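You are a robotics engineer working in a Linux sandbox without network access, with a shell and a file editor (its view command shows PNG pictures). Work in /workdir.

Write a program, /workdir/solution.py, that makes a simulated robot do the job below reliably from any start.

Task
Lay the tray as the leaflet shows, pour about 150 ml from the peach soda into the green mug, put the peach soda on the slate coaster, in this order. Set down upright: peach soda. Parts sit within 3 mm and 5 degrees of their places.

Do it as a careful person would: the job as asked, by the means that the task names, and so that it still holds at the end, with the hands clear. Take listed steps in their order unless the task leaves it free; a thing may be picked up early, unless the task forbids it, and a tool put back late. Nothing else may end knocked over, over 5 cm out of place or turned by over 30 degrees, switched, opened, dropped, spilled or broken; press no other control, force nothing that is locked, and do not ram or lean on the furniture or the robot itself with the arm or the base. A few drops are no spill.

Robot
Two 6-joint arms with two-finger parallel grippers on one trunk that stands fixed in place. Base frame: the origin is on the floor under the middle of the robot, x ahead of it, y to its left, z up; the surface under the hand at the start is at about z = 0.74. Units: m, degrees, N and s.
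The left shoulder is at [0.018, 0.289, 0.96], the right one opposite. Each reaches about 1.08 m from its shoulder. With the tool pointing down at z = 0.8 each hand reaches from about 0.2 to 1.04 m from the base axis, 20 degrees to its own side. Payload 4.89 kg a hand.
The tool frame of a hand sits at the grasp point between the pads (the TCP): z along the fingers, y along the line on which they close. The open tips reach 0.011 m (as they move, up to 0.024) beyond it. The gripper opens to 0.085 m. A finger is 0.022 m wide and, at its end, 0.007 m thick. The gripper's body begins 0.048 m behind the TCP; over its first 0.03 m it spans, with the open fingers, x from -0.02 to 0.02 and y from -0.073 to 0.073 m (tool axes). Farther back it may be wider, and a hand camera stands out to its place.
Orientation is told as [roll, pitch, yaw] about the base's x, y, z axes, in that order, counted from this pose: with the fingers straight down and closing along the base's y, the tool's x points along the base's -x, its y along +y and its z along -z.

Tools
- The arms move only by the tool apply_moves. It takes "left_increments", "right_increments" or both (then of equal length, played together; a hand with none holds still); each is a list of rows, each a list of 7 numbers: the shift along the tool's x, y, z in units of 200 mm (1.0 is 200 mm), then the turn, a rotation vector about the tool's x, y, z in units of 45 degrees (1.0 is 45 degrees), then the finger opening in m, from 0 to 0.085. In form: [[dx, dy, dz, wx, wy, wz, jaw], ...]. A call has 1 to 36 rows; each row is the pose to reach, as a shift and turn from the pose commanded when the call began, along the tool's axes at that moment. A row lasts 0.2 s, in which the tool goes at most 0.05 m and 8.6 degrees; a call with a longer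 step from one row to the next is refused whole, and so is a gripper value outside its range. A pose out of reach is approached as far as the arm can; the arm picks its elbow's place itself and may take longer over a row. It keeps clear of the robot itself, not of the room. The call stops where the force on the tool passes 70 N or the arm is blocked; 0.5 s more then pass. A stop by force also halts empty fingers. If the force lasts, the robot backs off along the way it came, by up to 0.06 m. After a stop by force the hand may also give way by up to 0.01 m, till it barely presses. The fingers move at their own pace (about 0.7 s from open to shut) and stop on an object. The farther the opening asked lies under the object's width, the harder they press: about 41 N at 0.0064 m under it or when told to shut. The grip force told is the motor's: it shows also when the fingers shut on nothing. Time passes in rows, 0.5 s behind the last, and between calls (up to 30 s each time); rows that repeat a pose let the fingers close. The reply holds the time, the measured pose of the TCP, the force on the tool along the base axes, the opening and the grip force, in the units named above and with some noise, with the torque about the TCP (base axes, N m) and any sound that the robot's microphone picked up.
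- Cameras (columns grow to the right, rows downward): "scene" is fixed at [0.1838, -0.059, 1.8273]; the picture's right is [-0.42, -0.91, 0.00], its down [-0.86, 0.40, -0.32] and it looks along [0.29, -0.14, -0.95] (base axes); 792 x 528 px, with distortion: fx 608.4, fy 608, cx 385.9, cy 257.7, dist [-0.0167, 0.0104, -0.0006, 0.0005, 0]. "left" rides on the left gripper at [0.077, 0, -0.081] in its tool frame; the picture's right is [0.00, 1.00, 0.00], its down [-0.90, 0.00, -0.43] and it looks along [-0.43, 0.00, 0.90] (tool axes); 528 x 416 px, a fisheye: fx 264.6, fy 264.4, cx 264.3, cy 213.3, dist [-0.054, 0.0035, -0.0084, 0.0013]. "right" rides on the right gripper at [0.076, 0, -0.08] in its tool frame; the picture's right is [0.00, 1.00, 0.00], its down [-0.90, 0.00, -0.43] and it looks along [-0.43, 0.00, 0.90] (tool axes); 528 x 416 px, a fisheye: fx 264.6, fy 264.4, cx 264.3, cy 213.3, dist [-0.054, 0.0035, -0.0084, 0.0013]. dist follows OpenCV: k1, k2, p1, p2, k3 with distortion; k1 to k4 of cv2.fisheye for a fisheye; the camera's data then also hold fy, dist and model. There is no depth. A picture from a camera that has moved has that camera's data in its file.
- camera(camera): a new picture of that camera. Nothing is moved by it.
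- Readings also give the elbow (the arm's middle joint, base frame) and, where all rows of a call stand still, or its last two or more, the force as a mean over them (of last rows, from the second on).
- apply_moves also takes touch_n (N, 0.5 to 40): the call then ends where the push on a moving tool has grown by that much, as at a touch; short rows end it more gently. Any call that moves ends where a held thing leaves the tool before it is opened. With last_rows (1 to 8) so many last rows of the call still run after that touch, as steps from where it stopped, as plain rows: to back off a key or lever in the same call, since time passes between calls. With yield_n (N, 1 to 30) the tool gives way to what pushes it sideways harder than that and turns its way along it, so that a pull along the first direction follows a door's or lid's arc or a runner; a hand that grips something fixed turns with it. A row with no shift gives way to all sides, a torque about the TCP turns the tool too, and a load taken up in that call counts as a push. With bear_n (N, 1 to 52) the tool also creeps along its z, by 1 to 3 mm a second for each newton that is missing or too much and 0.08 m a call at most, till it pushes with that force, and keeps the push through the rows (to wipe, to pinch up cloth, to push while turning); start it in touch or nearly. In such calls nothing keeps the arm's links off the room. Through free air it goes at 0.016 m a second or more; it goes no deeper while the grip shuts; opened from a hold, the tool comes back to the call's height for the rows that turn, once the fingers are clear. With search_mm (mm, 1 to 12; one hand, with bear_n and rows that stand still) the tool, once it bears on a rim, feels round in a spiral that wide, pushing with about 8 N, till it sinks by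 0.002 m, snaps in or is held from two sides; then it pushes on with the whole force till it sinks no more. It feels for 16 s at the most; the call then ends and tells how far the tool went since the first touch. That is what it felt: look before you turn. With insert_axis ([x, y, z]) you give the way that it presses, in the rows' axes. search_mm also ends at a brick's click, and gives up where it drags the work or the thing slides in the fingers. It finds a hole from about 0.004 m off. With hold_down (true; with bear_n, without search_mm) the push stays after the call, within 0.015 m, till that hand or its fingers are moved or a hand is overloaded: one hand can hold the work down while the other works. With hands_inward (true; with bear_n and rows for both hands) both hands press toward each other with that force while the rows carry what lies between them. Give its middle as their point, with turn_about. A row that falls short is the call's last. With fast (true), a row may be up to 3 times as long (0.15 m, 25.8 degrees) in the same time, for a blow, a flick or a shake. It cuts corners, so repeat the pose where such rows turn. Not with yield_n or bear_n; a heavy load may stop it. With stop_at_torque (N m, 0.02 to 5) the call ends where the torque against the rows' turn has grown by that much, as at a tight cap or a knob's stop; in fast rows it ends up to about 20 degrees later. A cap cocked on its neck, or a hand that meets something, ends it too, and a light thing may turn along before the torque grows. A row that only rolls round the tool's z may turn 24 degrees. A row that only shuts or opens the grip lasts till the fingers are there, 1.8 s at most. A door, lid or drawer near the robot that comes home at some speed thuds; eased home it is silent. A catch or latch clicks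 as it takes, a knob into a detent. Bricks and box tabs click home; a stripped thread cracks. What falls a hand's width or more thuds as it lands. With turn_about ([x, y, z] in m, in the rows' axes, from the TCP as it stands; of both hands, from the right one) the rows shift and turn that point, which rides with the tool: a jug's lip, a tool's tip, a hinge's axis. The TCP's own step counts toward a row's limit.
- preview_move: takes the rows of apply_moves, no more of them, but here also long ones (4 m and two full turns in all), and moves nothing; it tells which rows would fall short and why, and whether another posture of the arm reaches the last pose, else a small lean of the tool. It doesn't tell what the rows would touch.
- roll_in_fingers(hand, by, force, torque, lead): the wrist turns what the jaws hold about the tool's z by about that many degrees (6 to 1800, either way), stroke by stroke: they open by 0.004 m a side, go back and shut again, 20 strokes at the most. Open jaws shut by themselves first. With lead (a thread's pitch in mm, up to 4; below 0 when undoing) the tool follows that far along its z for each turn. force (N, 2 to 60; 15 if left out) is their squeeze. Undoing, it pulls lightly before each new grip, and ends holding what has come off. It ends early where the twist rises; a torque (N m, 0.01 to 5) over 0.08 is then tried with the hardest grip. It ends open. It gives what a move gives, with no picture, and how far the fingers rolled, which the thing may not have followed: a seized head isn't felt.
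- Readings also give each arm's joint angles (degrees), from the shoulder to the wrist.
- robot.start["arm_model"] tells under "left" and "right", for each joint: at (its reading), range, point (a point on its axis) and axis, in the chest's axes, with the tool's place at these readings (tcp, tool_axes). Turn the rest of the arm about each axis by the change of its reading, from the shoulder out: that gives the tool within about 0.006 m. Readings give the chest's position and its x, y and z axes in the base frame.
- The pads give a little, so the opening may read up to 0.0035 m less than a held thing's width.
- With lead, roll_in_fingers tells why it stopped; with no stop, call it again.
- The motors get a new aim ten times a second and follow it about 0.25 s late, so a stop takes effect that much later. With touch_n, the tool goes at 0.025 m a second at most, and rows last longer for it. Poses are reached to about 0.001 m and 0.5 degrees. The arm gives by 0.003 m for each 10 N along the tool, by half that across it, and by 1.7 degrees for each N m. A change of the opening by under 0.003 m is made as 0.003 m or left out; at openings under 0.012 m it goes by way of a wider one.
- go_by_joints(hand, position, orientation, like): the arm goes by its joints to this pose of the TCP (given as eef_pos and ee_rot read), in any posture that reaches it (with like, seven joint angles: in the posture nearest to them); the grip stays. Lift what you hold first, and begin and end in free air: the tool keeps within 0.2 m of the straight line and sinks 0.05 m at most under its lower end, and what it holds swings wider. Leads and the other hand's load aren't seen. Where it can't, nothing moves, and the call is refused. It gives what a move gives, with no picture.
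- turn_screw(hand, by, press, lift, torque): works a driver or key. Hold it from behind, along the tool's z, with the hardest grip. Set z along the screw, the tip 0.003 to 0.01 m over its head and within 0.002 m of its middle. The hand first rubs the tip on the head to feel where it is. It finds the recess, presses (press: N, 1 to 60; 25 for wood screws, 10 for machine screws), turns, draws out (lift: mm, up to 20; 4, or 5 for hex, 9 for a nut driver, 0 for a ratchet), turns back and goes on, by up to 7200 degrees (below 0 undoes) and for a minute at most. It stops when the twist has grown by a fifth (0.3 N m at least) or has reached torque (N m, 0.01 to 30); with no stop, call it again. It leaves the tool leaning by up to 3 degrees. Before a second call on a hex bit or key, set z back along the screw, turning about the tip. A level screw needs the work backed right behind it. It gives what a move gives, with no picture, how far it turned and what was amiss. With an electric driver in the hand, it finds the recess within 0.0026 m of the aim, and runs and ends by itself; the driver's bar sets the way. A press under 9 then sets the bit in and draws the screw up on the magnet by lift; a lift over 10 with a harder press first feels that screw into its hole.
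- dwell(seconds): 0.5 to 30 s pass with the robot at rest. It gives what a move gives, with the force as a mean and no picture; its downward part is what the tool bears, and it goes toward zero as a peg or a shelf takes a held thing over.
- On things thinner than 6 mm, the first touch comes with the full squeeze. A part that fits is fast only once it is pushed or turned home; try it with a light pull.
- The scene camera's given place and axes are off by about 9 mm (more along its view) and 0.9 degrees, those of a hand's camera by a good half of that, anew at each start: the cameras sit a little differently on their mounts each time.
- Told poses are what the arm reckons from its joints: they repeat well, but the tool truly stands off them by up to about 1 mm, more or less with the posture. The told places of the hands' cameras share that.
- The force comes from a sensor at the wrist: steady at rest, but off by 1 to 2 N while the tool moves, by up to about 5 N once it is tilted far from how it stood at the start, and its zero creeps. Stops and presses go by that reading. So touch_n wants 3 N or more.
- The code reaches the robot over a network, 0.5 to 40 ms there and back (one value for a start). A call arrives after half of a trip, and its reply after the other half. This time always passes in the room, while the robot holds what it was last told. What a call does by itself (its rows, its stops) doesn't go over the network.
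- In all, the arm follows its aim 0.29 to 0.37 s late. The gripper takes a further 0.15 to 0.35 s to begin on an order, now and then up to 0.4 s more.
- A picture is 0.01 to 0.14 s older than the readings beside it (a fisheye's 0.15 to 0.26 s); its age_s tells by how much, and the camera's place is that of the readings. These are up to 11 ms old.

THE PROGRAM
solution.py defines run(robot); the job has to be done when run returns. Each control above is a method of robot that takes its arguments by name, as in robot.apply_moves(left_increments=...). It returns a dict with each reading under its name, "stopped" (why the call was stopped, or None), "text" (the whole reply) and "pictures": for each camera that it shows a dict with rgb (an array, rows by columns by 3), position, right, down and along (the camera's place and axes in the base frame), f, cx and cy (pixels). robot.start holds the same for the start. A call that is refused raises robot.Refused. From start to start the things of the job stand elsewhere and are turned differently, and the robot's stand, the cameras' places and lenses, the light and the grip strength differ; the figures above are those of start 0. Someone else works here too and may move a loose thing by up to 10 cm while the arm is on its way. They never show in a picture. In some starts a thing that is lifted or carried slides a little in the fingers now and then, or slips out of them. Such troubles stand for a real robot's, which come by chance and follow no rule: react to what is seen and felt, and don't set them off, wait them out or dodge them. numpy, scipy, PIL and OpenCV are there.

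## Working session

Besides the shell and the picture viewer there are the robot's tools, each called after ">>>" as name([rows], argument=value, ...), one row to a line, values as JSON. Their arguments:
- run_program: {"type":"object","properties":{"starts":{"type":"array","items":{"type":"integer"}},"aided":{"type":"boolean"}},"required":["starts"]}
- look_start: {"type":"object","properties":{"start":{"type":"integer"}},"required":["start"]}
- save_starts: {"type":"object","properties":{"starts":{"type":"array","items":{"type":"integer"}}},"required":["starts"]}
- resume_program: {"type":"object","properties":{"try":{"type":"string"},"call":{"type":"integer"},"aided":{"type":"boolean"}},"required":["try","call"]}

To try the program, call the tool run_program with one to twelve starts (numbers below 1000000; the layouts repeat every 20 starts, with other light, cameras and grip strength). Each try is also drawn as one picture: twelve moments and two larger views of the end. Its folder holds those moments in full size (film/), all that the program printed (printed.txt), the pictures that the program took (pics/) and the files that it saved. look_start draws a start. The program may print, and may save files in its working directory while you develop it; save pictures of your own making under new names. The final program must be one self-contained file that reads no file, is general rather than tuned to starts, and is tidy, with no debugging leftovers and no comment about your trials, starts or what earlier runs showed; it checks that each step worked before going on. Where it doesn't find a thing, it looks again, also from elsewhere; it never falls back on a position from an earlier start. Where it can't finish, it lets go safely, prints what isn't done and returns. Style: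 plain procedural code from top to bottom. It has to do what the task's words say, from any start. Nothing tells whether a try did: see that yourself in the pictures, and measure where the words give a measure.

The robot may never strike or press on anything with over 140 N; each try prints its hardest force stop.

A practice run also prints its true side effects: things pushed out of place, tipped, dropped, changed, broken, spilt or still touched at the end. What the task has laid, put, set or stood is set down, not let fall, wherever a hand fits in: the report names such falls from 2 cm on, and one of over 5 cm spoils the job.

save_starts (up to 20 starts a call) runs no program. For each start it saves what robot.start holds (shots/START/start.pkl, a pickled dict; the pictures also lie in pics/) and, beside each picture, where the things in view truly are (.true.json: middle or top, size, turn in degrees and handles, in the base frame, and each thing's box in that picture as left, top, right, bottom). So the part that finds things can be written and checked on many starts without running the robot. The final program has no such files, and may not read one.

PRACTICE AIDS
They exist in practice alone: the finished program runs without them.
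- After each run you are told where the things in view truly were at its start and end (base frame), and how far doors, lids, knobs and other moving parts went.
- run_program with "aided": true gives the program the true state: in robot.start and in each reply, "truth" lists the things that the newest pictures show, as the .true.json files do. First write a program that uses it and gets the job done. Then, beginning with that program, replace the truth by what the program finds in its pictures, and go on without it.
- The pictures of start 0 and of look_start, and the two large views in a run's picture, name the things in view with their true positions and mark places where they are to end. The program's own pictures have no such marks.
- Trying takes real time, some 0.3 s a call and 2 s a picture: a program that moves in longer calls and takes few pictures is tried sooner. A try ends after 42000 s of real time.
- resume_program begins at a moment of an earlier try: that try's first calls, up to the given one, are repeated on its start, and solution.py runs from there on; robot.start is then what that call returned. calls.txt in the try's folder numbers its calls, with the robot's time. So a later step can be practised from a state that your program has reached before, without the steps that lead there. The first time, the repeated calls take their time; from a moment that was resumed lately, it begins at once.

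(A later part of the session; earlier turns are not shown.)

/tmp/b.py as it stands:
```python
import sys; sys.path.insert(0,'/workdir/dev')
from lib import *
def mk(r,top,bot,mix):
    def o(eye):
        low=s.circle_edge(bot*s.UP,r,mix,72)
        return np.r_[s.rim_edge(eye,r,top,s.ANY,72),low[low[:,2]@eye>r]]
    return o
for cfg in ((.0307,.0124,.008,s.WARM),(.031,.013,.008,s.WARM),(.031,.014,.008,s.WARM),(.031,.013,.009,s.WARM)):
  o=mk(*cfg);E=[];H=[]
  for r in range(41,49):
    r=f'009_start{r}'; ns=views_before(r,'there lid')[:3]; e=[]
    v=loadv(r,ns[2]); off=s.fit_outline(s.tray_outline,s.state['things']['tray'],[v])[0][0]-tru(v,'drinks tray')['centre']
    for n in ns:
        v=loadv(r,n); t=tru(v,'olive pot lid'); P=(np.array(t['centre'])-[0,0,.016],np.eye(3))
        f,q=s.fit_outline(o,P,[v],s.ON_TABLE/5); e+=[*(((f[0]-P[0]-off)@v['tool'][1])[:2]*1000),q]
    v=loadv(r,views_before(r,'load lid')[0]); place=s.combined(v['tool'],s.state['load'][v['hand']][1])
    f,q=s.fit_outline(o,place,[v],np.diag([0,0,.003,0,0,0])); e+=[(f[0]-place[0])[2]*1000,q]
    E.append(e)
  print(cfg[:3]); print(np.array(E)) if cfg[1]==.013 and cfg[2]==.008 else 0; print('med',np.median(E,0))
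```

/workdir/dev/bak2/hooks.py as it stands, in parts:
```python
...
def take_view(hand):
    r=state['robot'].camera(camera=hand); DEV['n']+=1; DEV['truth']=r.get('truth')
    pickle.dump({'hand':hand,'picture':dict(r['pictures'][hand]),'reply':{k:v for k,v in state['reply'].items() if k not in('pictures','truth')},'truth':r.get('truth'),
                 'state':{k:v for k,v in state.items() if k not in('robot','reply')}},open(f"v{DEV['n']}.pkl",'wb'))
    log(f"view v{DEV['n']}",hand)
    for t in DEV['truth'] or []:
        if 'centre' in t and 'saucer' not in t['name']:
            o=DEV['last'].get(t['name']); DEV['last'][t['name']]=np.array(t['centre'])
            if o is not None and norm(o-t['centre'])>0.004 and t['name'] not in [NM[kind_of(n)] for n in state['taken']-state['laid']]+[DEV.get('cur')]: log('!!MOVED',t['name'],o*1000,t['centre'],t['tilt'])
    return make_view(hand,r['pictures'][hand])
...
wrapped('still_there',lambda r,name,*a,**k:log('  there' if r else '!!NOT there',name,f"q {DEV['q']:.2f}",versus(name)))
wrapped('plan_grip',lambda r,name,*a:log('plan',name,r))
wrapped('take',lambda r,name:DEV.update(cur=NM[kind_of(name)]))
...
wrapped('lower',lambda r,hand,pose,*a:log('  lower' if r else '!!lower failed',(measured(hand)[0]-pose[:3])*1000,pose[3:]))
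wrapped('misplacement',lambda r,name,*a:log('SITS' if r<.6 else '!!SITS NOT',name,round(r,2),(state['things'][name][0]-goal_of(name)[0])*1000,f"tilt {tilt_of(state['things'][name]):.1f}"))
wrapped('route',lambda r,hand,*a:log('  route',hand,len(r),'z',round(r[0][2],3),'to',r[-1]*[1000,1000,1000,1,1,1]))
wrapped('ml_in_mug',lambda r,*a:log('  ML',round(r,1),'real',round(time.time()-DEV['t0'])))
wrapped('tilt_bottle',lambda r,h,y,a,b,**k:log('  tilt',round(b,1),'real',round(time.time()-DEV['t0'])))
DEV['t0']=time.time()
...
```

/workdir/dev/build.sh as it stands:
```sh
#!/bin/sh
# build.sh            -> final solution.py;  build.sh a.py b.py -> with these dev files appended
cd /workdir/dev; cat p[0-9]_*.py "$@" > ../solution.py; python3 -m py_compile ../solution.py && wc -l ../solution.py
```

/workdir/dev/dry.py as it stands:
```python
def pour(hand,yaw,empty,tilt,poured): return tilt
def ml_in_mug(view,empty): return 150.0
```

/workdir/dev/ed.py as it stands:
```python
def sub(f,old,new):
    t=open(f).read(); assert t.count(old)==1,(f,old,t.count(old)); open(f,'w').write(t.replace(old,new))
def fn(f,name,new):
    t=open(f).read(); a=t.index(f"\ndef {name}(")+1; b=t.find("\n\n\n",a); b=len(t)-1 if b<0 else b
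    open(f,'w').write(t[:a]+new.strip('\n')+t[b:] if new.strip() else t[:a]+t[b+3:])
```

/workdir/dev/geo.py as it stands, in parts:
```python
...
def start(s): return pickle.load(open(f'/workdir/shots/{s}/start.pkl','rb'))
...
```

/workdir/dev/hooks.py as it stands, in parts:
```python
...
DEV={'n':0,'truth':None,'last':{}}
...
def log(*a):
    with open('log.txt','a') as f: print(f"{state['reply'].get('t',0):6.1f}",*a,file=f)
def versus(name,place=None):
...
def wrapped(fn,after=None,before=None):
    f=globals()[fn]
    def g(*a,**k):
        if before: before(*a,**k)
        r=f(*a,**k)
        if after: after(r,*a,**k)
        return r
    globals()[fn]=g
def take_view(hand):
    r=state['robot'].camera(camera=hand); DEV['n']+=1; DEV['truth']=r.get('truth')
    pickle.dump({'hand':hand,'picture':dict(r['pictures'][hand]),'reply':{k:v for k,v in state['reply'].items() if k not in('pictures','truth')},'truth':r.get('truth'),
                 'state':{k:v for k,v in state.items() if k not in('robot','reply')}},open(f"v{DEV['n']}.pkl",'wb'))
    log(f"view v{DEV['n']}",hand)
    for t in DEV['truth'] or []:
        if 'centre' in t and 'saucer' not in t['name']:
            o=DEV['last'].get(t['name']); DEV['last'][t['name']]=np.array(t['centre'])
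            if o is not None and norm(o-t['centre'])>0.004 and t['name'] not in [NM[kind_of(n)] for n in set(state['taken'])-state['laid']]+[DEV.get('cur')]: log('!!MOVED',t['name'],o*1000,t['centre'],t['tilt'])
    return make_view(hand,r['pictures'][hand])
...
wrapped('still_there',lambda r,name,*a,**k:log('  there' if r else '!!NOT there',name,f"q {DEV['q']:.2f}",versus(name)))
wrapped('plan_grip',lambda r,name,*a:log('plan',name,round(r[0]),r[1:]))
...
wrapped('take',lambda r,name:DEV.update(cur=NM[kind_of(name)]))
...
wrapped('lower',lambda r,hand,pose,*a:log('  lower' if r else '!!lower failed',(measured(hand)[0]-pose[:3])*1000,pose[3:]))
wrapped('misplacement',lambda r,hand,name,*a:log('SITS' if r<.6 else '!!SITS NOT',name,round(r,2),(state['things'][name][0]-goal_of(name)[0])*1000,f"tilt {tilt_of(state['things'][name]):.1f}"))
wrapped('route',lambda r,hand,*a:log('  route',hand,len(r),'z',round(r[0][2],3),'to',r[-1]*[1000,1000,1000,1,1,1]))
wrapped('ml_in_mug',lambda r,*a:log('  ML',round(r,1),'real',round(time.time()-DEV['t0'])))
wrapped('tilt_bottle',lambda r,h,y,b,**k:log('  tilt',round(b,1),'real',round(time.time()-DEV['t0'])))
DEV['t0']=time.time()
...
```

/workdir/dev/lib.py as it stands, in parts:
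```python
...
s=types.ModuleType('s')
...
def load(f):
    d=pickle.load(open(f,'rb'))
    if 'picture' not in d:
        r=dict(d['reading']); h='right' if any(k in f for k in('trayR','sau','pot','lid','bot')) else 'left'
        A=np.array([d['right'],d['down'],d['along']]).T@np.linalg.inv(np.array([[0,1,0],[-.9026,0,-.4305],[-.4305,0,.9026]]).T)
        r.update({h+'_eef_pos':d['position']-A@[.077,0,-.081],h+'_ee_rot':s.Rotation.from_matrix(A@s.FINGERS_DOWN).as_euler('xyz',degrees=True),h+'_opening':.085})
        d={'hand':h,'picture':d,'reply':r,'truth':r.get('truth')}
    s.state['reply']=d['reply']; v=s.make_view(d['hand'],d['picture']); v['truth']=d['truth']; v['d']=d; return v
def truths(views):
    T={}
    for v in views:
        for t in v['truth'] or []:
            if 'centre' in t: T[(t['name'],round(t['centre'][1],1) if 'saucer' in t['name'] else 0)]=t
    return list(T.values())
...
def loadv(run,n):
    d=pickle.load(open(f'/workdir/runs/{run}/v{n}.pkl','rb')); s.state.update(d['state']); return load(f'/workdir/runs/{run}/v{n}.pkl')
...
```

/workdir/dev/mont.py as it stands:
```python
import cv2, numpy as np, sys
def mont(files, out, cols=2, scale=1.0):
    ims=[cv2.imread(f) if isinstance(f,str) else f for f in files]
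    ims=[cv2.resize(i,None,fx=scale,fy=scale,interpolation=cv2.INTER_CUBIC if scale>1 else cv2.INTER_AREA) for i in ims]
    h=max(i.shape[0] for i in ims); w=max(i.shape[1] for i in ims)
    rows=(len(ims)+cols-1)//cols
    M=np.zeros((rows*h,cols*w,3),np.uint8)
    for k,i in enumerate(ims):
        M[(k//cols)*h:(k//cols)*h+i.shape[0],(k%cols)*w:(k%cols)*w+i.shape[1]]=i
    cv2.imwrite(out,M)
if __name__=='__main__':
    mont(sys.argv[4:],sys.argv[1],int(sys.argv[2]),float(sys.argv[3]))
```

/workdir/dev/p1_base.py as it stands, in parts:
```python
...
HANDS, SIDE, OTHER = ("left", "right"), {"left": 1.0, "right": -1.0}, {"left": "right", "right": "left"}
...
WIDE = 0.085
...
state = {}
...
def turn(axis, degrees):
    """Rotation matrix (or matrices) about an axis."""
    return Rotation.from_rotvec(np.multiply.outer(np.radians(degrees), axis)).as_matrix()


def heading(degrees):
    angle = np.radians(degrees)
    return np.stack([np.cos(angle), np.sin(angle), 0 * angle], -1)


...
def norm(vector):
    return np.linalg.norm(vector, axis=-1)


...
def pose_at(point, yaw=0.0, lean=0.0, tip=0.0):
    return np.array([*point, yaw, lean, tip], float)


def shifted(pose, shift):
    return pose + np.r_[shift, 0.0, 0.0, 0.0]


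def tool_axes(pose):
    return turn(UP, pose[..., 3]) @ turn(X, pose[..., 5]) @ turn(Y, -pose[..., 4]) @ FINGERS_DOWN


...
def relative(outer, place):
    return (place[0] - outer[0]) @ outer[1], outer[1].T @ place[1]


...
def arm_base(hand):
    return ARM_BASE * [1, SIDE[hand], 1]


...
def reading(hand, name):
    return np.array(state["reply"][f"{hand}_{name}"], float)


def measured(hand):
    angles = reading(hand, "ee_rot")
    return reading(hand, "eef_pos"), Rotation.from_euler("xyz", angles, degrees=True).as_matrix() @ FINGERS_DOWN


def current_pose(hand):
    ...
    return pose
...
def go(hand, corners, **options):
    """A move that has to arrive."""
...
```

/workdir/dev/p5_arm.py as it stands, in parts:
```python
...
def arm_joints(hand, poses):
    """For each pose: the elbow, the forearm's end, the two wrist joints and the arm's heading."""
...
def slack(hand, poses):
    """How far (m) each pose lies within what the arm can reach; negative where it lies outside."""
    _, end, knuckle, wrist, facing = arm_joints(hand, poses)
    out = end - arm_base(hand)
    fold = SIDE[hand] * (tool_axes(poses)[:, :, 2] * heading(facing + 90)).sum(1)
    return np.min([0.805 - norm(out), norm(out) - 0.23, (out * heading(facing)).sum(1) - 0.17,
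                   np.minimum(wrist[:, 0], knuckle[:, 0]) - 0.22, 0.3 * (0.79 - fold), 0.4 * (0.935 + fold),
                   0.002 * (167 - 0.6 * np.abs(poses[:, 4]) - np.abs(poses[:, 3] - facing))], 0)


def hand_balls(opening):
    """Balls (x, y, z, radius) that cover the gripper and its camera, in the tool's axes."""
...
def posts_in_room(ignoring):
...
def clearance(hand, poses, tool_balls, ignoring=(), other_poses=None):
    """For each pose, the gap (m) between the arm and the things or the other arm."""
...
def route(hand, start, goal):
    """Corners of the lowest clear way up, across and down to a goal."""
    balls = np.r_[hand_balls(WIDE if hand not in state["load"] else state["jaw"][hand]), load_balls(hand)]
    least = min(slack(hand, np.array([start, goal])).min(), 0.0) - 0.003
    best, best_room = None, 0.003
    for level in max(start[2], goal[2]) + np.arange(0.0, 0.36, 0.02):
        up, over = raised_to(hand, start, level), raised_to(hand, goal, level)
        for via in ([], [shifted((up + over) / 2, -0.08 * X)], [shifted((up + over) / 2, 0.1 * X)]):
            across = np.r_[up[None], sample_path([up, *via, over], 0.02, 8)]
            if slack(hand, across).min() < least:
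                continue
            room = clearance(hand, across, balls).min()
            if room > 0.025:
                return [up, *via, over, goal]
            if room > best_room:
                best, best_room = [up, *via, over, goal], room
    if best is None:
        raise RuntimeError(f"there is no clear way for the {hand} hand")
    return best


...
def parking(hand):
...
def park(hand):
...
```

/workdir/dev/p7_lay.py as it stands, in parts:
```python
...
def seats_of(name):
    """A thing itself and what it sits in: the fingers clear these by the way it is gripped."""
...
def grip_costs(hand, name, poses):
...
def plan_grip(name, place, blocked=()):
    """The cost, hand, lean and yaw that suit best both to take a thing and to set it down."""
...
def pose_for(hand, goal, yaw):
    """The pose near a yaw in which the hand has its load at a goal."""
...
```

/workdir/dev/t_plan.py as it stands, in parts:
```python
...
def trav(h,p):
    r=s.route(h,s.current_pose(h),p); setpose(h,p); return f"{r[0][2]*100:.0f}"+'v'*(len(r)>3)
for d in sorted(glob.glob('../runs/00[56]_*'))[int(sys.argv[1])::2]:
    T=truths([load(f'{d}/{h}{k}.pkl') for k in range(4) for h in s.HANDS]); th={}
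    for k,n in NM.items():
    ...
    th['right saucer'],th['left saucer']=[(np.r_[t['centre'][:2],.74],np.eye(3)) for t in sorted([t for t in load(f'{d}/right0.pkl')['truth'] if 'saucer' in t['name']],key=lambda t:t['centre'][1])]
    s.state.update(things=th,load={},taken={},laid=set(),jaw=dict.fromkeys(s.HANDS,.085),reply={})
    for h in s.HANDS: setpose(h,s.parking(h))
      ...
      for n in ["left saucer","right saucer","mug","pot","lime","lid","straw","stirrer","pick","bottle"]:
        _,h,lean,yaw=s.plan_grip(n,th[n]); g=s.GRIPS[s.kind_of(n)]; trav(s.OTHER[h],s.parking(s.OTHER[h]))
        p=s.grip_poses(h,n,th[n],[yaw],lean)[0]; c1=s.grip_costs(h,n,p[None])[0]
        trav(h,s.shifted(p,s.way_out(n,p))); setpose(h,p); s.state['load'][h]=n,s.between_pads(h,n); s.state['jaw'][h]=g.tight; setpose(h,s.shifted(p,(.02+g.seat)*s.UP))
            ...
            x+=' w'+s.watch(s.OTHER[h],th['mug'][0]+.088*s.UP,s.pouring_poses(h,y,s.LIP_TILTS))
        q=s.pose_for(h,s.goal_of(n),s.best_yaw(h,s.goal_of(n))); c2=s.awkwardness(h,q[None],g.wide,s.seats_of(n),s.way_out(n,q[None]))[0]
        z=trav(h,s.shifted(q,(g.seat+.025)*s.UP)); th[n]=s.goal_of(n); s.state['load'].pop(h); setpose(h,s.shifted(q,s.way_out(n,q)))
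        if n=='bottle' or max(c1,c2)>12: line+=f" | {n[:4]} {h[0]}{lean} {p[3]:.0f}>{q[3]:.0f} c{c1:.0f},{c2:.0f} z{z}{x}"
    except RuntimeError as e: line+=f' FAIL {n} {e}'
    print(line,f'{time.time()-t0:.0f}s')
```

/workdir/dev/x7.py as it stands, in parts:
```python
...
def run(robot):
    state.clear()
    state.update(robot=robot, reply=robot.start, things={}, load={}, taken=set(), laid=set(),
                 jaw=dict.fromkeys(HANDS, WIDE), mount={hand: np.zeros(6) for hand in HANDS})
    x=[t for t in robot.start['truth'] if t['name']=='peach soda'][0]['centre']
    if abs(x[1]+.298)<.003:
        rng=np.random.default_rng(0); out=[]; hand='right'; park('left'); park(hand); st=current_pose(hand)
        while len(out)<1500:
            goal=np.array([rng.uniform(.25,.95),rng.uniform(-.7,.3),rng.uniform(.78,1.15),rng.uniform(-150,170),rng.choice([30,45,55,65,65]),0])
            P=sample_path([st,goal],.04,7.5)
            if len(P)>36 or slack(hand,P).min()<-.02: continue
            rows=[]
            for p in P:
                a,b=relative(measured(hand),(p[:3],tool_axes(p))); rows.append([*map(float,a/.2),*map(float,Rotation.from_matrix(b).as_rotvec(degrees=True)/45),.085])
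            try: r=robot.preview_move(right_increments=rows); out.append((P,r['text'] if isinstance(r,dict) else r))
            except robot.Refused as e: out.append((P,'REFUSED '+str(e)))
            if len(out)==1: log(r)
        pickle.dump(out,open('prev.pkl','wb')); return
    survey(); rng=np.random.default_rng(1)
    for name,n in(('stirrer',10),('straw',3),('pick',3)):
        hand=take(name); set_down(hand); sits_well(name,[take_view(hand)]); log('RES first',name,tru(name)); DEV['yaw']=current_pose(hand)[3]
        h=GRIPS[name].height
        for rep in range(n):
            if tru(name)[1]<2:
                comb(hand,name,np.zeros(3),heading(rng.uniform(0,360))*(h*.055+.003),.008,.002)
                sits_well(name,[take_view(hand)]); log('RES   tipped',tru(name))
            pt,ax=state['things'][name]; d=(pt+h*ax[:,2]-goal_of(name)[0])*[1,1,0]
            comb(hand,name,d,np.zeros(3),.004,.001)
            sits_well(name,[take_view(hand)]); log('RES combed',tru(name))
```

```bash
cd /workdir/dev; export OMP_NUM_THREADS=1; cat > e1.py <<'E'
from ed import *
sub('t_plan.py',"h,lean,yaw=s.plan_grip(n,[])","_,h,lean,yaw=s.plan_grip(n,th[n])")
sub('t_plan.py',"c1=s.grip_costs(h,n,th[n],lean,s.seats_of(n))[yaw//15]","c1=s.grip_costs(h,n,p[None])[0]")
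sub('t_plan.py',"taken=set()","taken={}")
sub('t_plan.py',"if n=='bottle' or lean or max(c1,c2)>3","if n=='bottle' or max(c1,c2)>12")
sub('hooks.py',"state['taken']-state['laid']","set(state['taken'])-state['laid']")
sub('hooks.py',"lambda r,name,*a:log('SITS'","lambda r,hand,name,*a:log('SITS'")
sub('hooks.py',"lambda r,h,y,a,b,**k:log('  tilt',round(b,1),","lambda r,h,y,b,**k:log('  tilt',round(b,1),")
sub('hooks.py',"log('plan',name,r))","log('plan',name,round(r[0]),r[1:]))\nwrapped('search_outline',lambda r,*a,**k:DEV.update(q=r[1]))\nwrapped('best_fallen',lambda r,name,g,v,l:log('!!fallen',name,len(v),versus(name,r) if r else None))")
E
python3 e1.py; python3 t_plan.py 0 > /tmp/o1 & python3 t_plan.py 1 > /tmp/o2; wait; cat /tmp/o1 /tmp/o2
cat > foam.py <<'E'

# ======== dev: measure again when the foam has gone
def _foam(r,hand,yaw,empty,*a):
    for k in range(3):
        log('!!FOAM',k*5,round(ml_in_mug(take_view(OTHER[hand]),empty),1))
        if k<2: state['reply']=state['robot'].dwell(seconds=5)
wrapped('pour',_foam)
E
./build.sh hooks.py dry.py
```

```text
21 | bott r65 -45>-15 c1,0 z97 pour 50 z97 w110[ 4.  11.  21.1] 1s
23 | bott r65 -30>0 c0,0 z97 pour 50 z97 w110[ 4.  11.  21.1] 2s
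25 | bott r65 75>0 c1,0 z97 pour 50 z97 w110[ 4.  11.  21.1] 1s
27 | bott r65 45>-15 c1,0 z97 pour 50 z99v w110[ 4.  11.  21.1] 1s
29 | bott r65 0>0 c0,0 z97 pour 50 z97 w110[ 4.  11.  21.1] 1s
31 | bott r65 45>0 c0,0 z97 pour 50 z97 w110[ 4.  11.  21.1] 1s
33 | bott r65 -30>0 c1,0 z97 pour 50 z97 w110[ 4.  11.  21.1] 1s
35 | bott r65 -15>0 c0,0 z97 pour 50 z97 w110[ 4.  11.  21.1] 1s
37 | bott r65 15>0 c0,0 z97 pour 50 z97 w110[ 4.  11.  21.1] 1s
39 | bott r65 75>0 c1,0 z97 pour 50 z97 w110[ 4.  11.  21.1] 1s
22 | bott r65 -15>0 c0,0 z97 pour 50 z97 w110[ 4.  11.  21.1] 2s
24 | bott r65 -15>0 c0,0 z97 pour 50 z97 w110[ 4.  11.  21.1] 2s
26 | bott r65 -30>15 c1,0 z97 pour 50 z97 w110[ 4.  11.  21.1] 1s
28 FAIL bottle there is no clear way for the left hand 2s
30 | bott r65 75>-15 c1,0 z97 pour 50 z97v w110[ 4.  11.  21.1] 1s
32 | bott r65 -30>0 c1,0 z97 pour 50 z97 w110[ 4.  11.  21.1] 1s
34 | bott r65 60>0 c1,0 z97 pour 50 z97v w110[ 4.  11.  21.1] 1s
36 | bott r65 -0>0 c0,0 z97 pour 50 z97 w110[ 4.  11.  21.1] 1s
38 | bott r65 60>-15 c1,0 z97 pour 50 z97 w110[ 4.  11.  21.1] 1s
40 | bott r65 -30>-45 c1,0 z97v pour 50 z97v w110[ 4.  11.  21.1] 1s
1659 ../solution.py
```

```bash
cd /workdir/dev; export OMP_NUM_THREADS=1; sed -e "s#sorted(glob.glob('../runs/00\[56\]_\*'))\[int(sys.argv\[1\])::2\]#glob.glob('../runs/005_start28')#" -e "s#    r=s.route(h,s.current_pose(h),p)#    print(h,s.current_pose(h),p,s.slack(h,np.array([s.current_pose(h),p]))*1000) if abs(p[4])>10 else 0; r=s.route(h,s.current_pose(h),p)#" t_plan.py > t3.py; echo "print({k:v[0] for k,v in th.items()})" >> t3.py; python3 t3.py; grep -E "route|plan bottle" ../runs/013_start68/log.txt | tail -8; grep -l "plan bottle ('left" ../runs/*/log.txt
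```

```text
left [  0.6   -0.08   0.94 -30.    -0.     0.  ] [  0.37  -0.26   0.97 -75.    65.     0.  ] [143.25  60.78]
left [  0.38  -0.29   0.85 -75.    65.     0.  ] [  0.47   0.18   0.95 -50.    65.     0.  ] [ 68.9  -53.99]
left [  0.47   0.18   0.95 -50.    65.     0.  ] [  0.52  -0.36   0.86 -30.    65.     0.  ] [-53.99  83.57]
28 FAIL bottle there is no clear way for the left hand 2s
{'pot': array([ 0.52, -0.02,  0.75]), 'lid': array([ 0.52, -0.02,  0.8 ]), 'mug': array([0.52, 0.12, 0.75]), 'lime': array([0.56, 0.12, 0.84]), 'block': array([0.58, 0.31, 0.74]), 'coaster': array([ 0.52, -0.36,  0.74]), 'bottle': array([ 0.38, -0.29,  0.74]), 'tray': array([0.54, 0.05, 0.74]), 'straw': array([0.6 , 0.18, 0.76]), 'stirrer': array([0.6 , 0.05, 0.76]), 'pick': array([ 0.6 , -0.08,  0.76]), 'leaflet': array([ 0.83, -0.07,  0.74]), 'right saucer': array([ 0.52, -0.02,  0.75]), 'left saucer': array([0.52, 0.12, 0.75])}
 200.3   route right 3 z 1.1 to [ 360. -700. 1100.  -30.    0.    0.]
 205.9   route left 3 z 1.098 to [1024.6  494.3  970.8   14.4   30.     0. ]
 211.6   route left 3 z 1.03 to [ 982.9  536.1 1030.     0.     0.     0. ]
 213.4 plan bottle ('left', 65, 285)
 213.4   route left 3 z 1.049 to [ 367.1 -265.4  971.4  -71.7   65.     0. ]
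 231.0   route left 3 z 0.971 to [471.1 176.7 951.3 -50.   65.2   0. ]
 237.4   route right 3 z 1.102 to [592.9  11.1 964.    0.    0.   30. ]
 268.9   route left 4 z 0.951 to [ 518.4 -357.4  867.3  -30.    65.2    0. ]
../runs/013_start68/log.txt
```

```bash
cd /workdir/dev; export OMP_NUM_THREADS=1; cat > t3.py <<'E'
from lib import *
def parts(hand,poses):
    _, end, knuckle, wrist, facing = s.arm_joints(hand, poses)
    out = end - s.arm_base(hand)
    fold = s.SIDE[hand] * (s.tool_axes(poses)[:, :, 2] * s.heading(facing + 90)).sum(1)
    return 1000*np.array([0.805 - s.norm(out), s.norm(out) - 0.23, (out * s.heading(facing)).sum(1) - 0.17,
                   np.minimum(wrist[:, 0], knuckle[:, 0]) - 0.22, 0.3 * (0.79 - fold), 0.4 * (0.935 + fold),
                   0.002 * (167 - 0.6 * np.abs(poses[:, 4]) - np.abs(poses[:, 3] - facing))]).T
P=np.array([[.471,.177,.951,y,65,0] for y in (0,-20,-35,-50,-65,-80)]); print(parts('left',P).round())
for n in range(40,60):
    try: v=loadv('013_start68',n)
    except: break
    if s.state['load'] and n%3==0: print(n,s.current_pose('left'),s.reading('left','joint angles'),s.reading('left','elbow'))
d=pickle.load(open('../runs/012_start46/prev.pkl','rb')); print(type(d),len(d)); print(str(d[0])[:900])
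am=pickle.load(open('../shots/0/start.pkl','rb'))['arm_model']['left']; print(str(am)[:1200])
E
python3 t3.py
```

```text
[[572.   3.  63. -10. 117. 534. 204.]
 [619. -44.  16.   3. 288. 306. 234.]
 [634. -59.   1.  20. 408. 146. 178.]
 [628. -53.   5.  41. 479.  51. 130.]
 [598. -23.  27.  67. 506.  15.  93.]
 [526.  49.  83. 120. 507.  14.  63.]]
42 [  0.44   0.21   0.85 -50.51  -7.6    0.1 ] [ 13.4   8.6   0.  126.  128.6  94.7 -36.8] [0.12 0.4  1.38]
45 [  0.44   0.21   0.86 -49.9  -14.6    0.  ] [ 15.1  10.8   0.  121.2 119.9  98.2 -34. ] [0.14 0.39 1.38]
48 [  0.44   0.21   0.87 -49.97 -20.9    0.19] [ 17.   12.9   0.  116.4 111.7 101.4 -31.2] [0.15 0.39 1.37]
51 [  0.44   0.21   0.87 -49.9  -24.2    0.  ] [ 17.7  14.3   0.  113.7 107.2 102.6 -29.9] [0.16 0.38 1.37]
54 [  0.44   0.21   0.88 -49.86 -26.5   -0.09] [ 18.2  15.1   0.  111.7 103.9 103.5 -29. ] [0.16 0.38 1.37]
57 [  0.44   0.21   0.88 -50.25 -27.4    0.09] [ 18.5  15.3   0.  111.3 102.8 104.1 -28.7] [0.16 0.38 1.37]
<class 'list'> 1500
(array([[   0.44,   -0.5 ,    1.08,  -26.65,    1.57,    0.09],
       [   0.45,   -0.49,    1.07,  -33.59,    3.24,    0.09],
       [   0.47,   -0.49,    1.05,  -40.54,    4.92,    0.08],
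       [   0.48,   -0.48,    1.03,  -47.48,    6.59,    0.08],
       [   0.5 ,   -0.48,    1.02,  -54.43,    8.26,    0.07],
       [   0.51,   -0.48,    1.  ,  -61.37,    9.93,    0.07],
       [   0.53,   -0.47,    0.98,  -68.32,   11.61,    0.06],
       [   0.54,   -0.47,    0.96,  -75.26,   13.28,    0.06],
       [   0.56,   -0.47,    0.95,  -82.21,   14.95,    0.05],
       [   0.57,   -0.46,    0.93,  -89.15,   16.62,    0.04],
       [   0.59,   -0.46,    0.91,  -96.1 ,   18.29,    0.04],
       [   0.6 ,   -0.45,    0.9 , -103.04,   19.97,    0.03],
       [   0.62,   -0.45,    0.88, -109.99,   21.64,    0.03],
       [   0.63,   -0.45,    0.86, -116.93,   23.31,    0.02],
       [   0.65, 
{'at': [17.82, 8.55, 0.0, 83.48, 91.97, 89.97, 17.95], 'range': [[-170.0, 170.0], [-95.0, 112.0], [0.0, 0.0], [2.0, 164.0], [-66.0, 273.0], [-170.0, 170.0], [-175.0, 175.0]], 'point': [[0.06, 0.42, 0.0], [0.0178, 0.2886, 0.0], [0.0178, 0.2886, 0.0], [0.118, 0.394, 0.4203], [0.491, 0.2741, 0.4064], [0.4521, 0.1532, 0.4064], [0.5472, 0.1226, 0.3063]], 'axis': [[0.0, 0.0, -1.0], [0.306, 0.952, 0.0], [0.0, 0.0, 0.0], [0.306, 0.952, 0.0], [-0.306, -0.952, 0.0], [0.952, -0.306, -0.0011], [0.0012, 0.0003, 1.0]], 'slides': [False, False, False, False, False, False, False], 'tcp': [0.547, 0.1225, 0.1642], 'tool_axes': [[-1.0, -0.0022, 0.0012], [-0.0022, 1.0, -0.0003], [-0.0012, -0.0003, -1.0]]}
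```

```bash
cd /workdir/dev; export OMP_NUM_THREADS=1; cat >> lib.py <<'E'
def parts(hand,poses):
    _, end, knuckle, wrist, facing = s.arm_joints(hand, poses)
    out = end - s.arm_base(hand)
    fold = s.SIDE[hand] * (s.tool_axes(poses)[:, :, 2] * s.heading(facing + 90)).sum(1)
    return np.array([s.norm(out),(out * s.heading(facing)).sum(1),np.minimum(wrist[:, 0], knuckle[:, 0]),fold,poses[:, 3] - facing]).T
E
cat > t3.py <<'E'
from lib import *
import re,collections
d=pickle.load(open('../runs/012_start46/prev.pkl','rb'))
C=collections.Counter(re.sub(r'[-\d.]+','#',t)[:110] for P,t in d); print(*C.most_common(6),sep='\n')
ok=[];bad=[]
for P,t in d:
    m=re.search(r'[Rr]ows? (\d+)',t); k=int(m.group(1))-1 if m else len(P)
    A=parts('right',P); ok+=list(A[:k]); bad+=list(A[k:k+1])
ok,bad=np.array(ok),np.array(bad)
f=lambda A:A[(A[:,3]<.79)&(A[:,3]>-.935)&(abs(A[:,4])<130)]
ok,bad=f(ok),f(bad)
for lo,hi in zip(np.arange(.10,.26,.02),np.arange(.12,.28,.02)):
    b=bad[(bad[:,0]>lo)&(bad[:,0]<=hi)]; print(round(lo,2),((ok[:,0]>lo)&(ok[:,0]<=hi)).sum(),len(b),'| fwd,x ok:',len(b[(b[:,1]>.15)&(b[:,2]>.22)]), b[(b[:,1]>.15)&(b[:,2]>.22)][:12,3])
E
python3 t3.py
```

```text
('every row is in reach', 1428)
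("right hand would fall short: row #, # (row #: the arm would meet the robot's body; short by # m and # degrees;", 28)
("right hand would fall short: row # (row #: the arm would meet the robot's body; short by # m and # degrees; no", 23)
('right hand would fall short: row # (row #: joint # at its end (# is at the shoulder); short by # m and # degre', 14)
('right hand would fall short: row #, # (row #: joint # at its end (# is at the shoulder); short by # m and # de', 3)
("right hand would fall short: row # (row #: the arm would meet the robot's body; short by # m and # degrees; an", 1)
0.1 0 0 | fwd,x ok: 0 []
0.12 0 0 | fwd,x ok: 0 []
0.14 0 0 | fwd,x ok: 0 []
0.16 0 0 | fwd,x ok: 0 []
0.18 0 0 | fwd,x ok: 0 []
0.2 12 0 | fwd,x ok: 0 []
0.22 76 0 | fwd,x ok: 0 []
0.24 149 0 | fwd,x ok: 0 []
```

```bash
cd /workdir/dev; cat > x9.py <<'E'

import pickle
def run(robot):
    state.update(robot=robot, reply=robot.start, things={}, load={}, jaw=dict.fromkeys(HANDS, WIDE))
    park('left'); go('right',[pose_at([.7,-.3,1.12],0,65)]); rng=np.random.default_rng(1); out=[]
    for k in range(300):
        yaw=rng.uniform(-60,100); y=rng.uniform(-.6,.1); z=rng.choice([.83,.95,1.0])
        P=np.array([[x,y,z,yaw,65,0] for x in np.arange(.7,.25,-.015)]); st=measured('right'); rows=[]
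        for p in P:
            a,b=relative(st,(p[:3],tool_axes(p))); rows.append([*map(float,a/.2),*map(float,Rotation.from_matrix(b).as_rotvec(degrees=True)/45),WIDE])
        r=robot.preview_move(right_increments=rows); out.append((P,r['text'] if isinstance(r,dict) else r))
    pickle.dump(out,open('prev.pkl','wb'))
E
./build.sh x9.py
```

```text
1601 ../solution.py
```

>>> run_program(starts=[8], aided=true)

```text
start 8: the program ran to its end; ended at 19 s after 302 calls; force stops 0; side effects: none; picture: runs/015_start8/film.png
truly, at the start (base frame, m): cork saucer middle [0.661, 0.484, 0.748], turned -9.0 degrees; cork saucer middle [0.366, -0.151, 0.748], turned 125.0 degrees; green mug middle [0.37, 0.212, 0.784], turned 105.0 degrees; lime slice middle [0.415, 0.339, 0.78], turned 29.0 degrees; olive pot middle [0.609, -0.183, 0.765], turned 120.0 degrees; olive pot lid middle [0.653, -0.342, 0.756], turned 175.0 degrees; steel straw middle [0.604, 0.27, 0.826], turned -62.0 degrees; stirrer middle [0.556, 0.358, 0.816], turned -62.0 degrees; olive pick middle [0.58, 0.314, 0.792], turned -62.0 degrees; peach soda middle [0.377, -0.294, 0.847], turned 45.0 degrees; slate coaster top [0.522, -0.358, 0.748], turned 83.0 degrees; straw block middle [0.58, 0.314, 0.758], turned -62.0 degrees; garnish dish middle [0.446, 0.357, 0.76], turned -61.0 degrees; drinks tray middle [0.54, 0.05, 0.76], turned -90.0 degrees
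truly, at the end (base frame, m): cork saucer middle [0.661, 0.484, 0.748], turned -9.0 degrees; cork saucer middle [0.366, -0.151, 0.748], turned 125.0 degrees; green mug middle [0.37, 0.212, 0.784], turned 105.0 degrees; lime slice middle [0.415, 0.339, 0.78], turned 29.0 degrees; olive pot middle [0.609, -0.183, 0.765], turned 120.0 degrees; olive pot lid middle [0.653, -0.342, 0.756], turned 175.0 degrees; steel straw middle [0.604, 0.27, 0.826], turned -62.0 degrees; stirrer middle [0.556, 0.358, 0.816], turned -62.0 degrees; olive pick middle [0.58, 0.314, 0.792], turned -62.0 degrees; peach soda middle [0.377, -0.294, 0.847], turned 45.0 degrees; slate coaster top [0.522, -0.358, 0.748], turned 83.0 degrees; slate coaster middle [0.522, -0.358, 0.744], turned 83.0 degrees
```

```bash
cd /workdir/dev; export OMP_NUM_THREADS=1; cat > t3.py <<'E'
from lib import *
import re,collections
d=pickle.load(open('../runs/015_start8/prev.pkl','rb'))
C=collections.Counter(re.sub(r'[-\d.,]+ ?','',t)[:90] for P,t in d); print(*C.most_common(6),sep='\n')
ok=[];bad=[]
for P,t in d:
    m=re.search(r'[Rr]ows? (\d+)',t); k=int(m.group(1))-1 if m else len(P)
    e,end,kn,wr,fa=s.arm_joints('right',P)
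    A=np.c_[parts('right',P),P[:,:4],wr[:,:2]]; ok+=list(A[:k]); bad+=list(A[k:k+1])
ok,bad=np.array(ok),np.array(bad)
f=lambda A:A[(A[:,3]<.79)&(A[:,3]>-.935)&(abs(A[:,4])<130)]
ok,bad=f(ok),f(bad); print(len(ok),len(bad))
for a,b,c in ((.23,.17,.22),(.2,.15,.22),(.18,.15,.22),(.16,.12,.22),(.16,.12,.19),(.15,.1,.17),(.18,.1,.19),(.14,.1,.22)):
    g=lambda A:A[(A[:,0]>a)&(A[:,1]>b)&(A[:,2]>c)]
    print(a,b,c,len(g(ok)),len(g(bad)))
g=bad[(bad[:,0]>.14)&(bad[:,1]>.1)&(bad[:,2]>.2)]; print(g[np.argsort(-g[:,0])][:40:2])
E
python3 t3.py
```

```text
("right hand would fall short: row (row : the arm would meet the robot's body; short by m an", 237)
('every row is in reach', 56)
('right hand would fall short: row (row : joint at its end (is at the shoulder); short by m ', 7)
5146 145
0.23 0.17 0.22 4046 0
0.2 0.15 0.22 4307 6
0.18 0.15 0.22 4421 15
0.16 0.12 0.22 4540 22
0.16 0.12 0.19 4723 41
0.15 0.1 0.17 4856 53
0.18 0.1 0.19 4627 35
0.14 0.1 0.22 4600 41
[[  0.36   0.34   0.2    0.46 -30.6    0.44   0.01   0.83  15.42   0.23  -0.05]
 [  0.28   0.25   0.2   -0.17  10.68   0.4   -0.     0.83  42.61   0.24  -0.15]
 [  0.23   0.2    0.29  -0.66  46.42   0.55  -0.52   0.83  -1.17   0.33  -0.52]
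 [  0.21   0.12   0.22  -0.72 127.28   0.37  -0.38   0.95  53.32   0.24  -0.56]
 [  0.21   0.17   0.24  -0.06   4.05   0.5   -0.33   0.83  -3.78   0.29  -0.32]
 [  0.2    0.16   0.21  -0.31  19.87   0.44  -0.16   0.83  26.95   0.25  -0.26]
 [  0.2    0.16   0.26  -0.31  19.96   0.52  -0.37   0.83  -0.73   0.3   -0.37]
 [  0.2    0.16   0.26   0.4  -25.86   0.44  -0.54   0.83 -49.05   0.3   -0.38]
 [  0.2    0.16   0.26   0.43 -28.02   0.43  -0.57   0.83 -54.25   0.3   -0.39]
 [  0.19   0.16   0.26   0.34 -21.99   0.44  -0.55   0.83 -48.09   0.3   -0.39]
 [  0.19   0.16   0.26  -0.68  48.19   0.52  -0.35   0.83  17.31   0.31  -0.41]
 [  0.19   0.15   0.25  -0.74  55.23   0.49  -0.25   0.83  34.37   0.31  -0.37]
 [  0.18   0.16   0.24  -0.85  69.01   0.43  -0.14   0.83  58.55   0.32  -0.33]
 [  0.17   0.15   0.24  -0.83  66.29   0.46  -0.2    0.83  47.95   0.31  -0.36]
 [  0.17   0.14   0.25  -0.81  63.81   0.5   -0.34   0.83  26.78   0.31  -0.44]
 [  0.16   0.15   0.23  -0.89  80.48   0.47  -0.58   0.83   7.46   0.26  -0.61]
 [  0.15   0.15   0.26  -0.85 109.81   0.38  -0.24   0.83  73.44   0.32  -0.45]
 [  0.15   0.14   0.24  -0.83 113.58   0.29  -0.15   0.83  94.31   0.31  -0.37]
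 [  0.15   0.14   0.24  -0.85 110.03   0.31  -0.15   0.83  91.52   0.32  -0.37]
 [  0.15   0.13   0.25  -0.89  80.93   0.47  -0.28   0.95  46.4    0.32  -0.44]]
```

```bash
cd /workdir/dev; export OMP_NUM_THREADS=1; cat > e1.py <<'E'
from ed import *
sub('p5_arm.py','''    return np.min([0.805 - norm(out), norm(out) - 0.23, (out * heading(facing)).sum(1) - 0.17,
''','''    over_base = np.interp(wrist[:, 2], [0.98, 1.05], [0.0, 0.06])
    return np.min([0.805 - norm(out), norm(out) - 0.23 + over_base, (out * heading(facing)).sum(1) - 0.17 + over_base / 3,
''')
sub('p5_arm.py','''        for via in ([], [shifted((up + over) / 2, -0.08 * X)], [shifted((up + over) / 2, 0.1 * X)]):''',
'''        for via in ([], *([shifted((up + over) / 2, ahead * X)] for ahead in (-0.08, 0.1, 0.2))):''')
sub('p5_arm.py',"0.0) - 0.003","0.0) - 0.008")
# fuzz
t=open('t_plan.py').read()
t=t.replace("for d in sorted(glob.glob('../runs/00[56]_*'))[int(sys.argv[1])::2]:","FZ=int(sys.argv[2]) if len(sys.argv)>2 else 0; rng=np.random.default_rng(int(sys.argv[1])); TT={}\nfor d in sorted(glob.glob('../runs/00[56]_*'))[int(sys.argv[1])::2]*max(FZ,1):")
t=t.replace("T=truths([load(f'{d}/{h}{k}.pkl') for k in range(4) for h in s.HANDS]); th={}","T=TT[d]=TT.get(d) or truths([load(f'{d}/{h}{k}.pkl') for k in range(4) for h in s.HANDS]); th={}")
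t=t.replace("""        _,h,lean,yaw=s.plan_grip(n,th[n]);""","""        if FZ and n in('bottle','mug','pot','lid','left saucer'):
            for _ in range(50):
                c=th[n][0]+rng.uniform(.04,.1)*s.heading(rng.uniform(0,360)); P=s.posts_in_room([n])
                if (s.norm(P[:,:2]-c[:2])-P[:,3]).min()>.06+.02*(n=='mug') and c[0]>.33: th[n]=(c,s.turn(s.UP,rng.uniform(-20,20))@th[n][1]); break
        cost,h,lean,yaw=s.plan_grip(n,th[n])
        if cost>=100: raise RuntimeError(f'no grip {th[n][0]}')
        pass;""")
t=t.replace("        q=s.pose_for(","        if n=='bottle': trav(s.OTHER[h],s.parking(s.OTHER[h]))\n        q=s.pose_for(")
t=t.replace("    print(line,","    if not FZ or 'FAIL' in line or 'bott l' in line: print(line,")
open('t_plan.py','w').write(t)
E
python3 e1.py; python3 t_plan.py 1 | grep ^28;  python3 t_plan.py 0 12 > /tmp/o1 & python3 t_plan.py 1 12 > /tmp/o2; wait; sort /tmp/o1 /tmp/o2
```

```text
28 FAIL bottle there is no clear way for the right hand 1s
21 FAIL bottle there is no clear way for the right hand 2s
24 FAIL mug no grip [1.   0.33 0.74] 0s
24 FAIL mug no grip [1.   0.42 0.74] 0s
24 FAIL mug no grip [1.01 0.37 0.74] 0s
24 FAIL mug no grip [1.01 0.41 0.74] 0s
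25 FAIL bottle there is no clear way for the right hand 2s
27 FAIL bottle no grip [ 0.36 -0.55  0.74] 1s
27 FAIL bottle there is no clear way for the right hand 1s
27 FAIL bottle there is no clear way for the right hand 2s
27 FAIL bottle there is no clear way for the right hand 2s
27 FAIL bottle there is no clear way for the right hand 2s
28 FAIL bottle there is no clear way for the right hand 2s
28 FAIL bottle there is no clear way for the right hand 2s
28 FAIL bottle there is no clear way for the right hand 2s
28 | bott l65 -65>-30 c0,0 z97v pour -55 z97 w110[  4.  -11.   21.1] 2s
28 | bott l65 -72>-30 c0,0 z97v pour -55 z97 w110[  4.  -11.   21.1] 2s
28 | bott l65 -73>-30 c0,0 z97v pour -55 z97 w110[  4.  -11.   21.1] 2s
28 | bott l65 -75>-30 c0,0 z97v pour -55 z97 w110[  4.  -11.   21.1] 2s
28 | bott l65 -82>-30 c0,0 z97v pour -55 z97 w110[  4.  -11.   21.1] 2s
28 | bott l65 -85>-30 c0,0 z97v pour -55 z97 w110[  4.  -11.   21.1] 2s
30 FAIL bottle there is no clear way for the right hand 2s
30 FAIL bottle there is no clear way for the right hand 2s
30 FAIL bottle there is no clear way for the right hand 2s
30 | bott l65 -46>-15 c1,0 z97v pour -50 z97 w110[  4.  -11.   21.1] 2s
30 | bott l65 -49>-15 c0,0 z97v pour -50 z97 w110[  4.  -11.   21.1] 2s
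30 | bott l65 -54>-15 c0,0 z97v pour -50 z97 w110[  4.  -11.   21.1] 2s
30 | bott l65 -63>-15 c0,0 z97v pour -50 z97 w110[  4.  -11.   21.1] 2s
34 FAIL bottle there is no clear way for the right hand 2s
34 | bott l65 -56>-30 c0,12 z97v pour -50 z97 w110[  4.  -11.   21.1] 2s
34 | bott l65 -60>-30 c0,12 z97v pour -50 z97 w110[  4.  -11.   21.1] 2s
34 | bott l65 -64>-30 c0,12 z97v pour -50 z97 w110[  4.  -11.   21.1] 2s
34 | bott l65 -64>-30 c0,12 z97v pour -50 z97 w110[  4.  -11.   21.1] 2s
34 | bott l65 -68>-30 c0,12 z97v pour -50 z97 w110[  4.  -11.   21.1] 2s
34 | bott l65 -69>-30 c0,12 z97v pour -50 z97 w110[  4.  -11.   21.1] 1s
34 | bott l65 -71>-30 c0,12 z97v pour -50 z97 w110[  4.  -11.   21.1] 2s
39 FAIL bottle there is no clear way for the right hand 1s
39 FAIL bottle there is no clear way for the right hand 2s
39 | bott l65 -64>-15 c0,2 z97v pour -50 z97 w110[  4.  -11.   21.1] 2s
39 | bott l65 -72>-15 c0,2 z97v pour -50 z97 w110[  4.  -11.   21.1] 2s
```

```bash
cd /workdir/dev; export OMP_NUM_THREADS=1; cat > e1.py <<'E'
from ed import *
sub('t_plan.py',"    r=s.route(h,s.current_pose(h),p);","    global LEG; LEG=f\"{s.current_pose(h)} {p} sl {s.slack(h,np.array([s.current_pose(h),p]))*1000} cl {s.clearance(h,np.array([s.current_pose(h),p]),s.hand_balls(.085))*1000}\"; r=s.route(h,s.current_pose(h),p);")
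sub('t_plan.py',"line+=f' FAIL {n} {e}'","line+=f' FAIL {n} '+(LEG if 'way' in str(e) else str(e))")
sub('t_plan.py'," or 'bott l' in line","")
E
python3 e1.py; python3 t_plan.py 0 12 > /tmp/o1 & python3 t_plan.py 1 12 > /tmp/o2; wait; sort /tmp/o1 /tmp/o2 | tr -s ' '
```

```text
21 FAIL bottle [ 0.45 -0.39 0.85 -110.77 65. 0. ] [ 0.57 -0.03 0.95 50. 65. 0. ] sl [ 6.89 153.13] cl [77.47 87.94] 2s
24 FAIL mug no grip [1. 0.33 0.74] 0s
24 FAIL mug no grip [1. 0.42 0.74] 0s
24 FAIL mug no grip [1.01 0.37 0.74] 0s
24 FAIL mug no grip [1.01 0.41 0.74] 0s
25 FAIL bottle [ 0.43 -0.34 0.85 -101.88 65. 0. ] [ 0.57 0.12 0.95 50. 65. 0. ] sl [ 7.37 171.75] cl [92.12 87.94] 2s
27 FAIL bottle [ 0.36 -0.56 0.85 -138.75 65. 0. ] [ 0.47 -0.03 0.95 50. 65. 0. ] sl [ 7.43 63.35] cl [150.99 87.94] 2s
27 FAIL bottle [ 0.39 -0.57 0.85 -138.87 65. 0. ] [ 0.47 -0.03 0.95 50. 65. 0. ] sl [ 6.2 63.35] cl [131.44 87.94] 2s
27 FAIL bottle [ 0.4 -0.46 0.85 -120.61 65. 0. ] [ 0.47 -0.03 0.95 50. 65. 0. ] sl [ 8.37 63.35] cl [96.3 87.94] 2s
27 FAIL bottle [ 0.45 -0.47 0.85 -122.37 65. 0. ] [ 0.47 -0.03 0.95 50. 65. 0. ] sl [ 6.62 63.35] cl [89.54 87.94] 1s
27 FAIL bottle no grip [ 0.36 -0.55 0.74] 2s
28 FAIL bottle [ 0.38 -0.39 0.85 -106.24 65. 0. ] [ 0.47 0.07 0.95 50. 65. 0. ] sl [ 4.82 72.33] cl [66.56 87.94] 2s
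28 FAIL bottle [ 0.37 -0.23 0.85 -82.69 65. 0. ] [ 0.47 0.07 0.95 50. 65. 0. ] sl [ 8.43 72.33] cl [81.68 87.94] 2s
28 FAIL bottle [ 0.38 -0.34 0.85 -98.76 65. -0. ] [ 0.47 0.07 0.95 50. 65. 0. ] sl [ 6.42 72.33] cl [91.05 87.94] 1s
30 FAIL bottle [ 0.44 -0.4 0.85 -111.56 65. 0. ] [ 0.47 0.02 0.95 50. 65. 0. ] sl [ 6.82 68.34] cl [82.92 87.94] 2s
30 FAIL bottle [ 0.45 -0.38 0.85 -108.88 65. 0. ] [ 0.47 0.02 0.95 50. 65. 0. ] sl [ 8.13 68.34] cl [72.88 87.94] 2s
30 FAIL bottle [ 0.42 -0.33 0.85 -99.78 65. 0. ] [ 0.47 0.02 0.95 50. 65. 0. ] sl [ 5.82 68.34] cl [46.34 87.94] 2s
34 FAIL bottle [ 0.42 -0.4 0.85 -108.2 65. 0. ] [ 0.57 0.02 0.95 50. 65. 0. ] sl [ 2.62 165.03] cl [137.54 87.94] 2s
39 FAIL bottle [ 0.39 -0.22 0.85 -84.59 65. 0. ] [ 0.62 0.12 0.95 50. 65. 0. ] sl [ 8.84 210.88] cl [195.59 87.94] 2s
39 FAIL bottle [ 0.39 -0.25 0.85 -85.45 65. 0. ] [ 0.62 0.12 0.95 50. 65. 0. ] sl [ 3.89 210.88] cl [210.71 87.94] 2s
```

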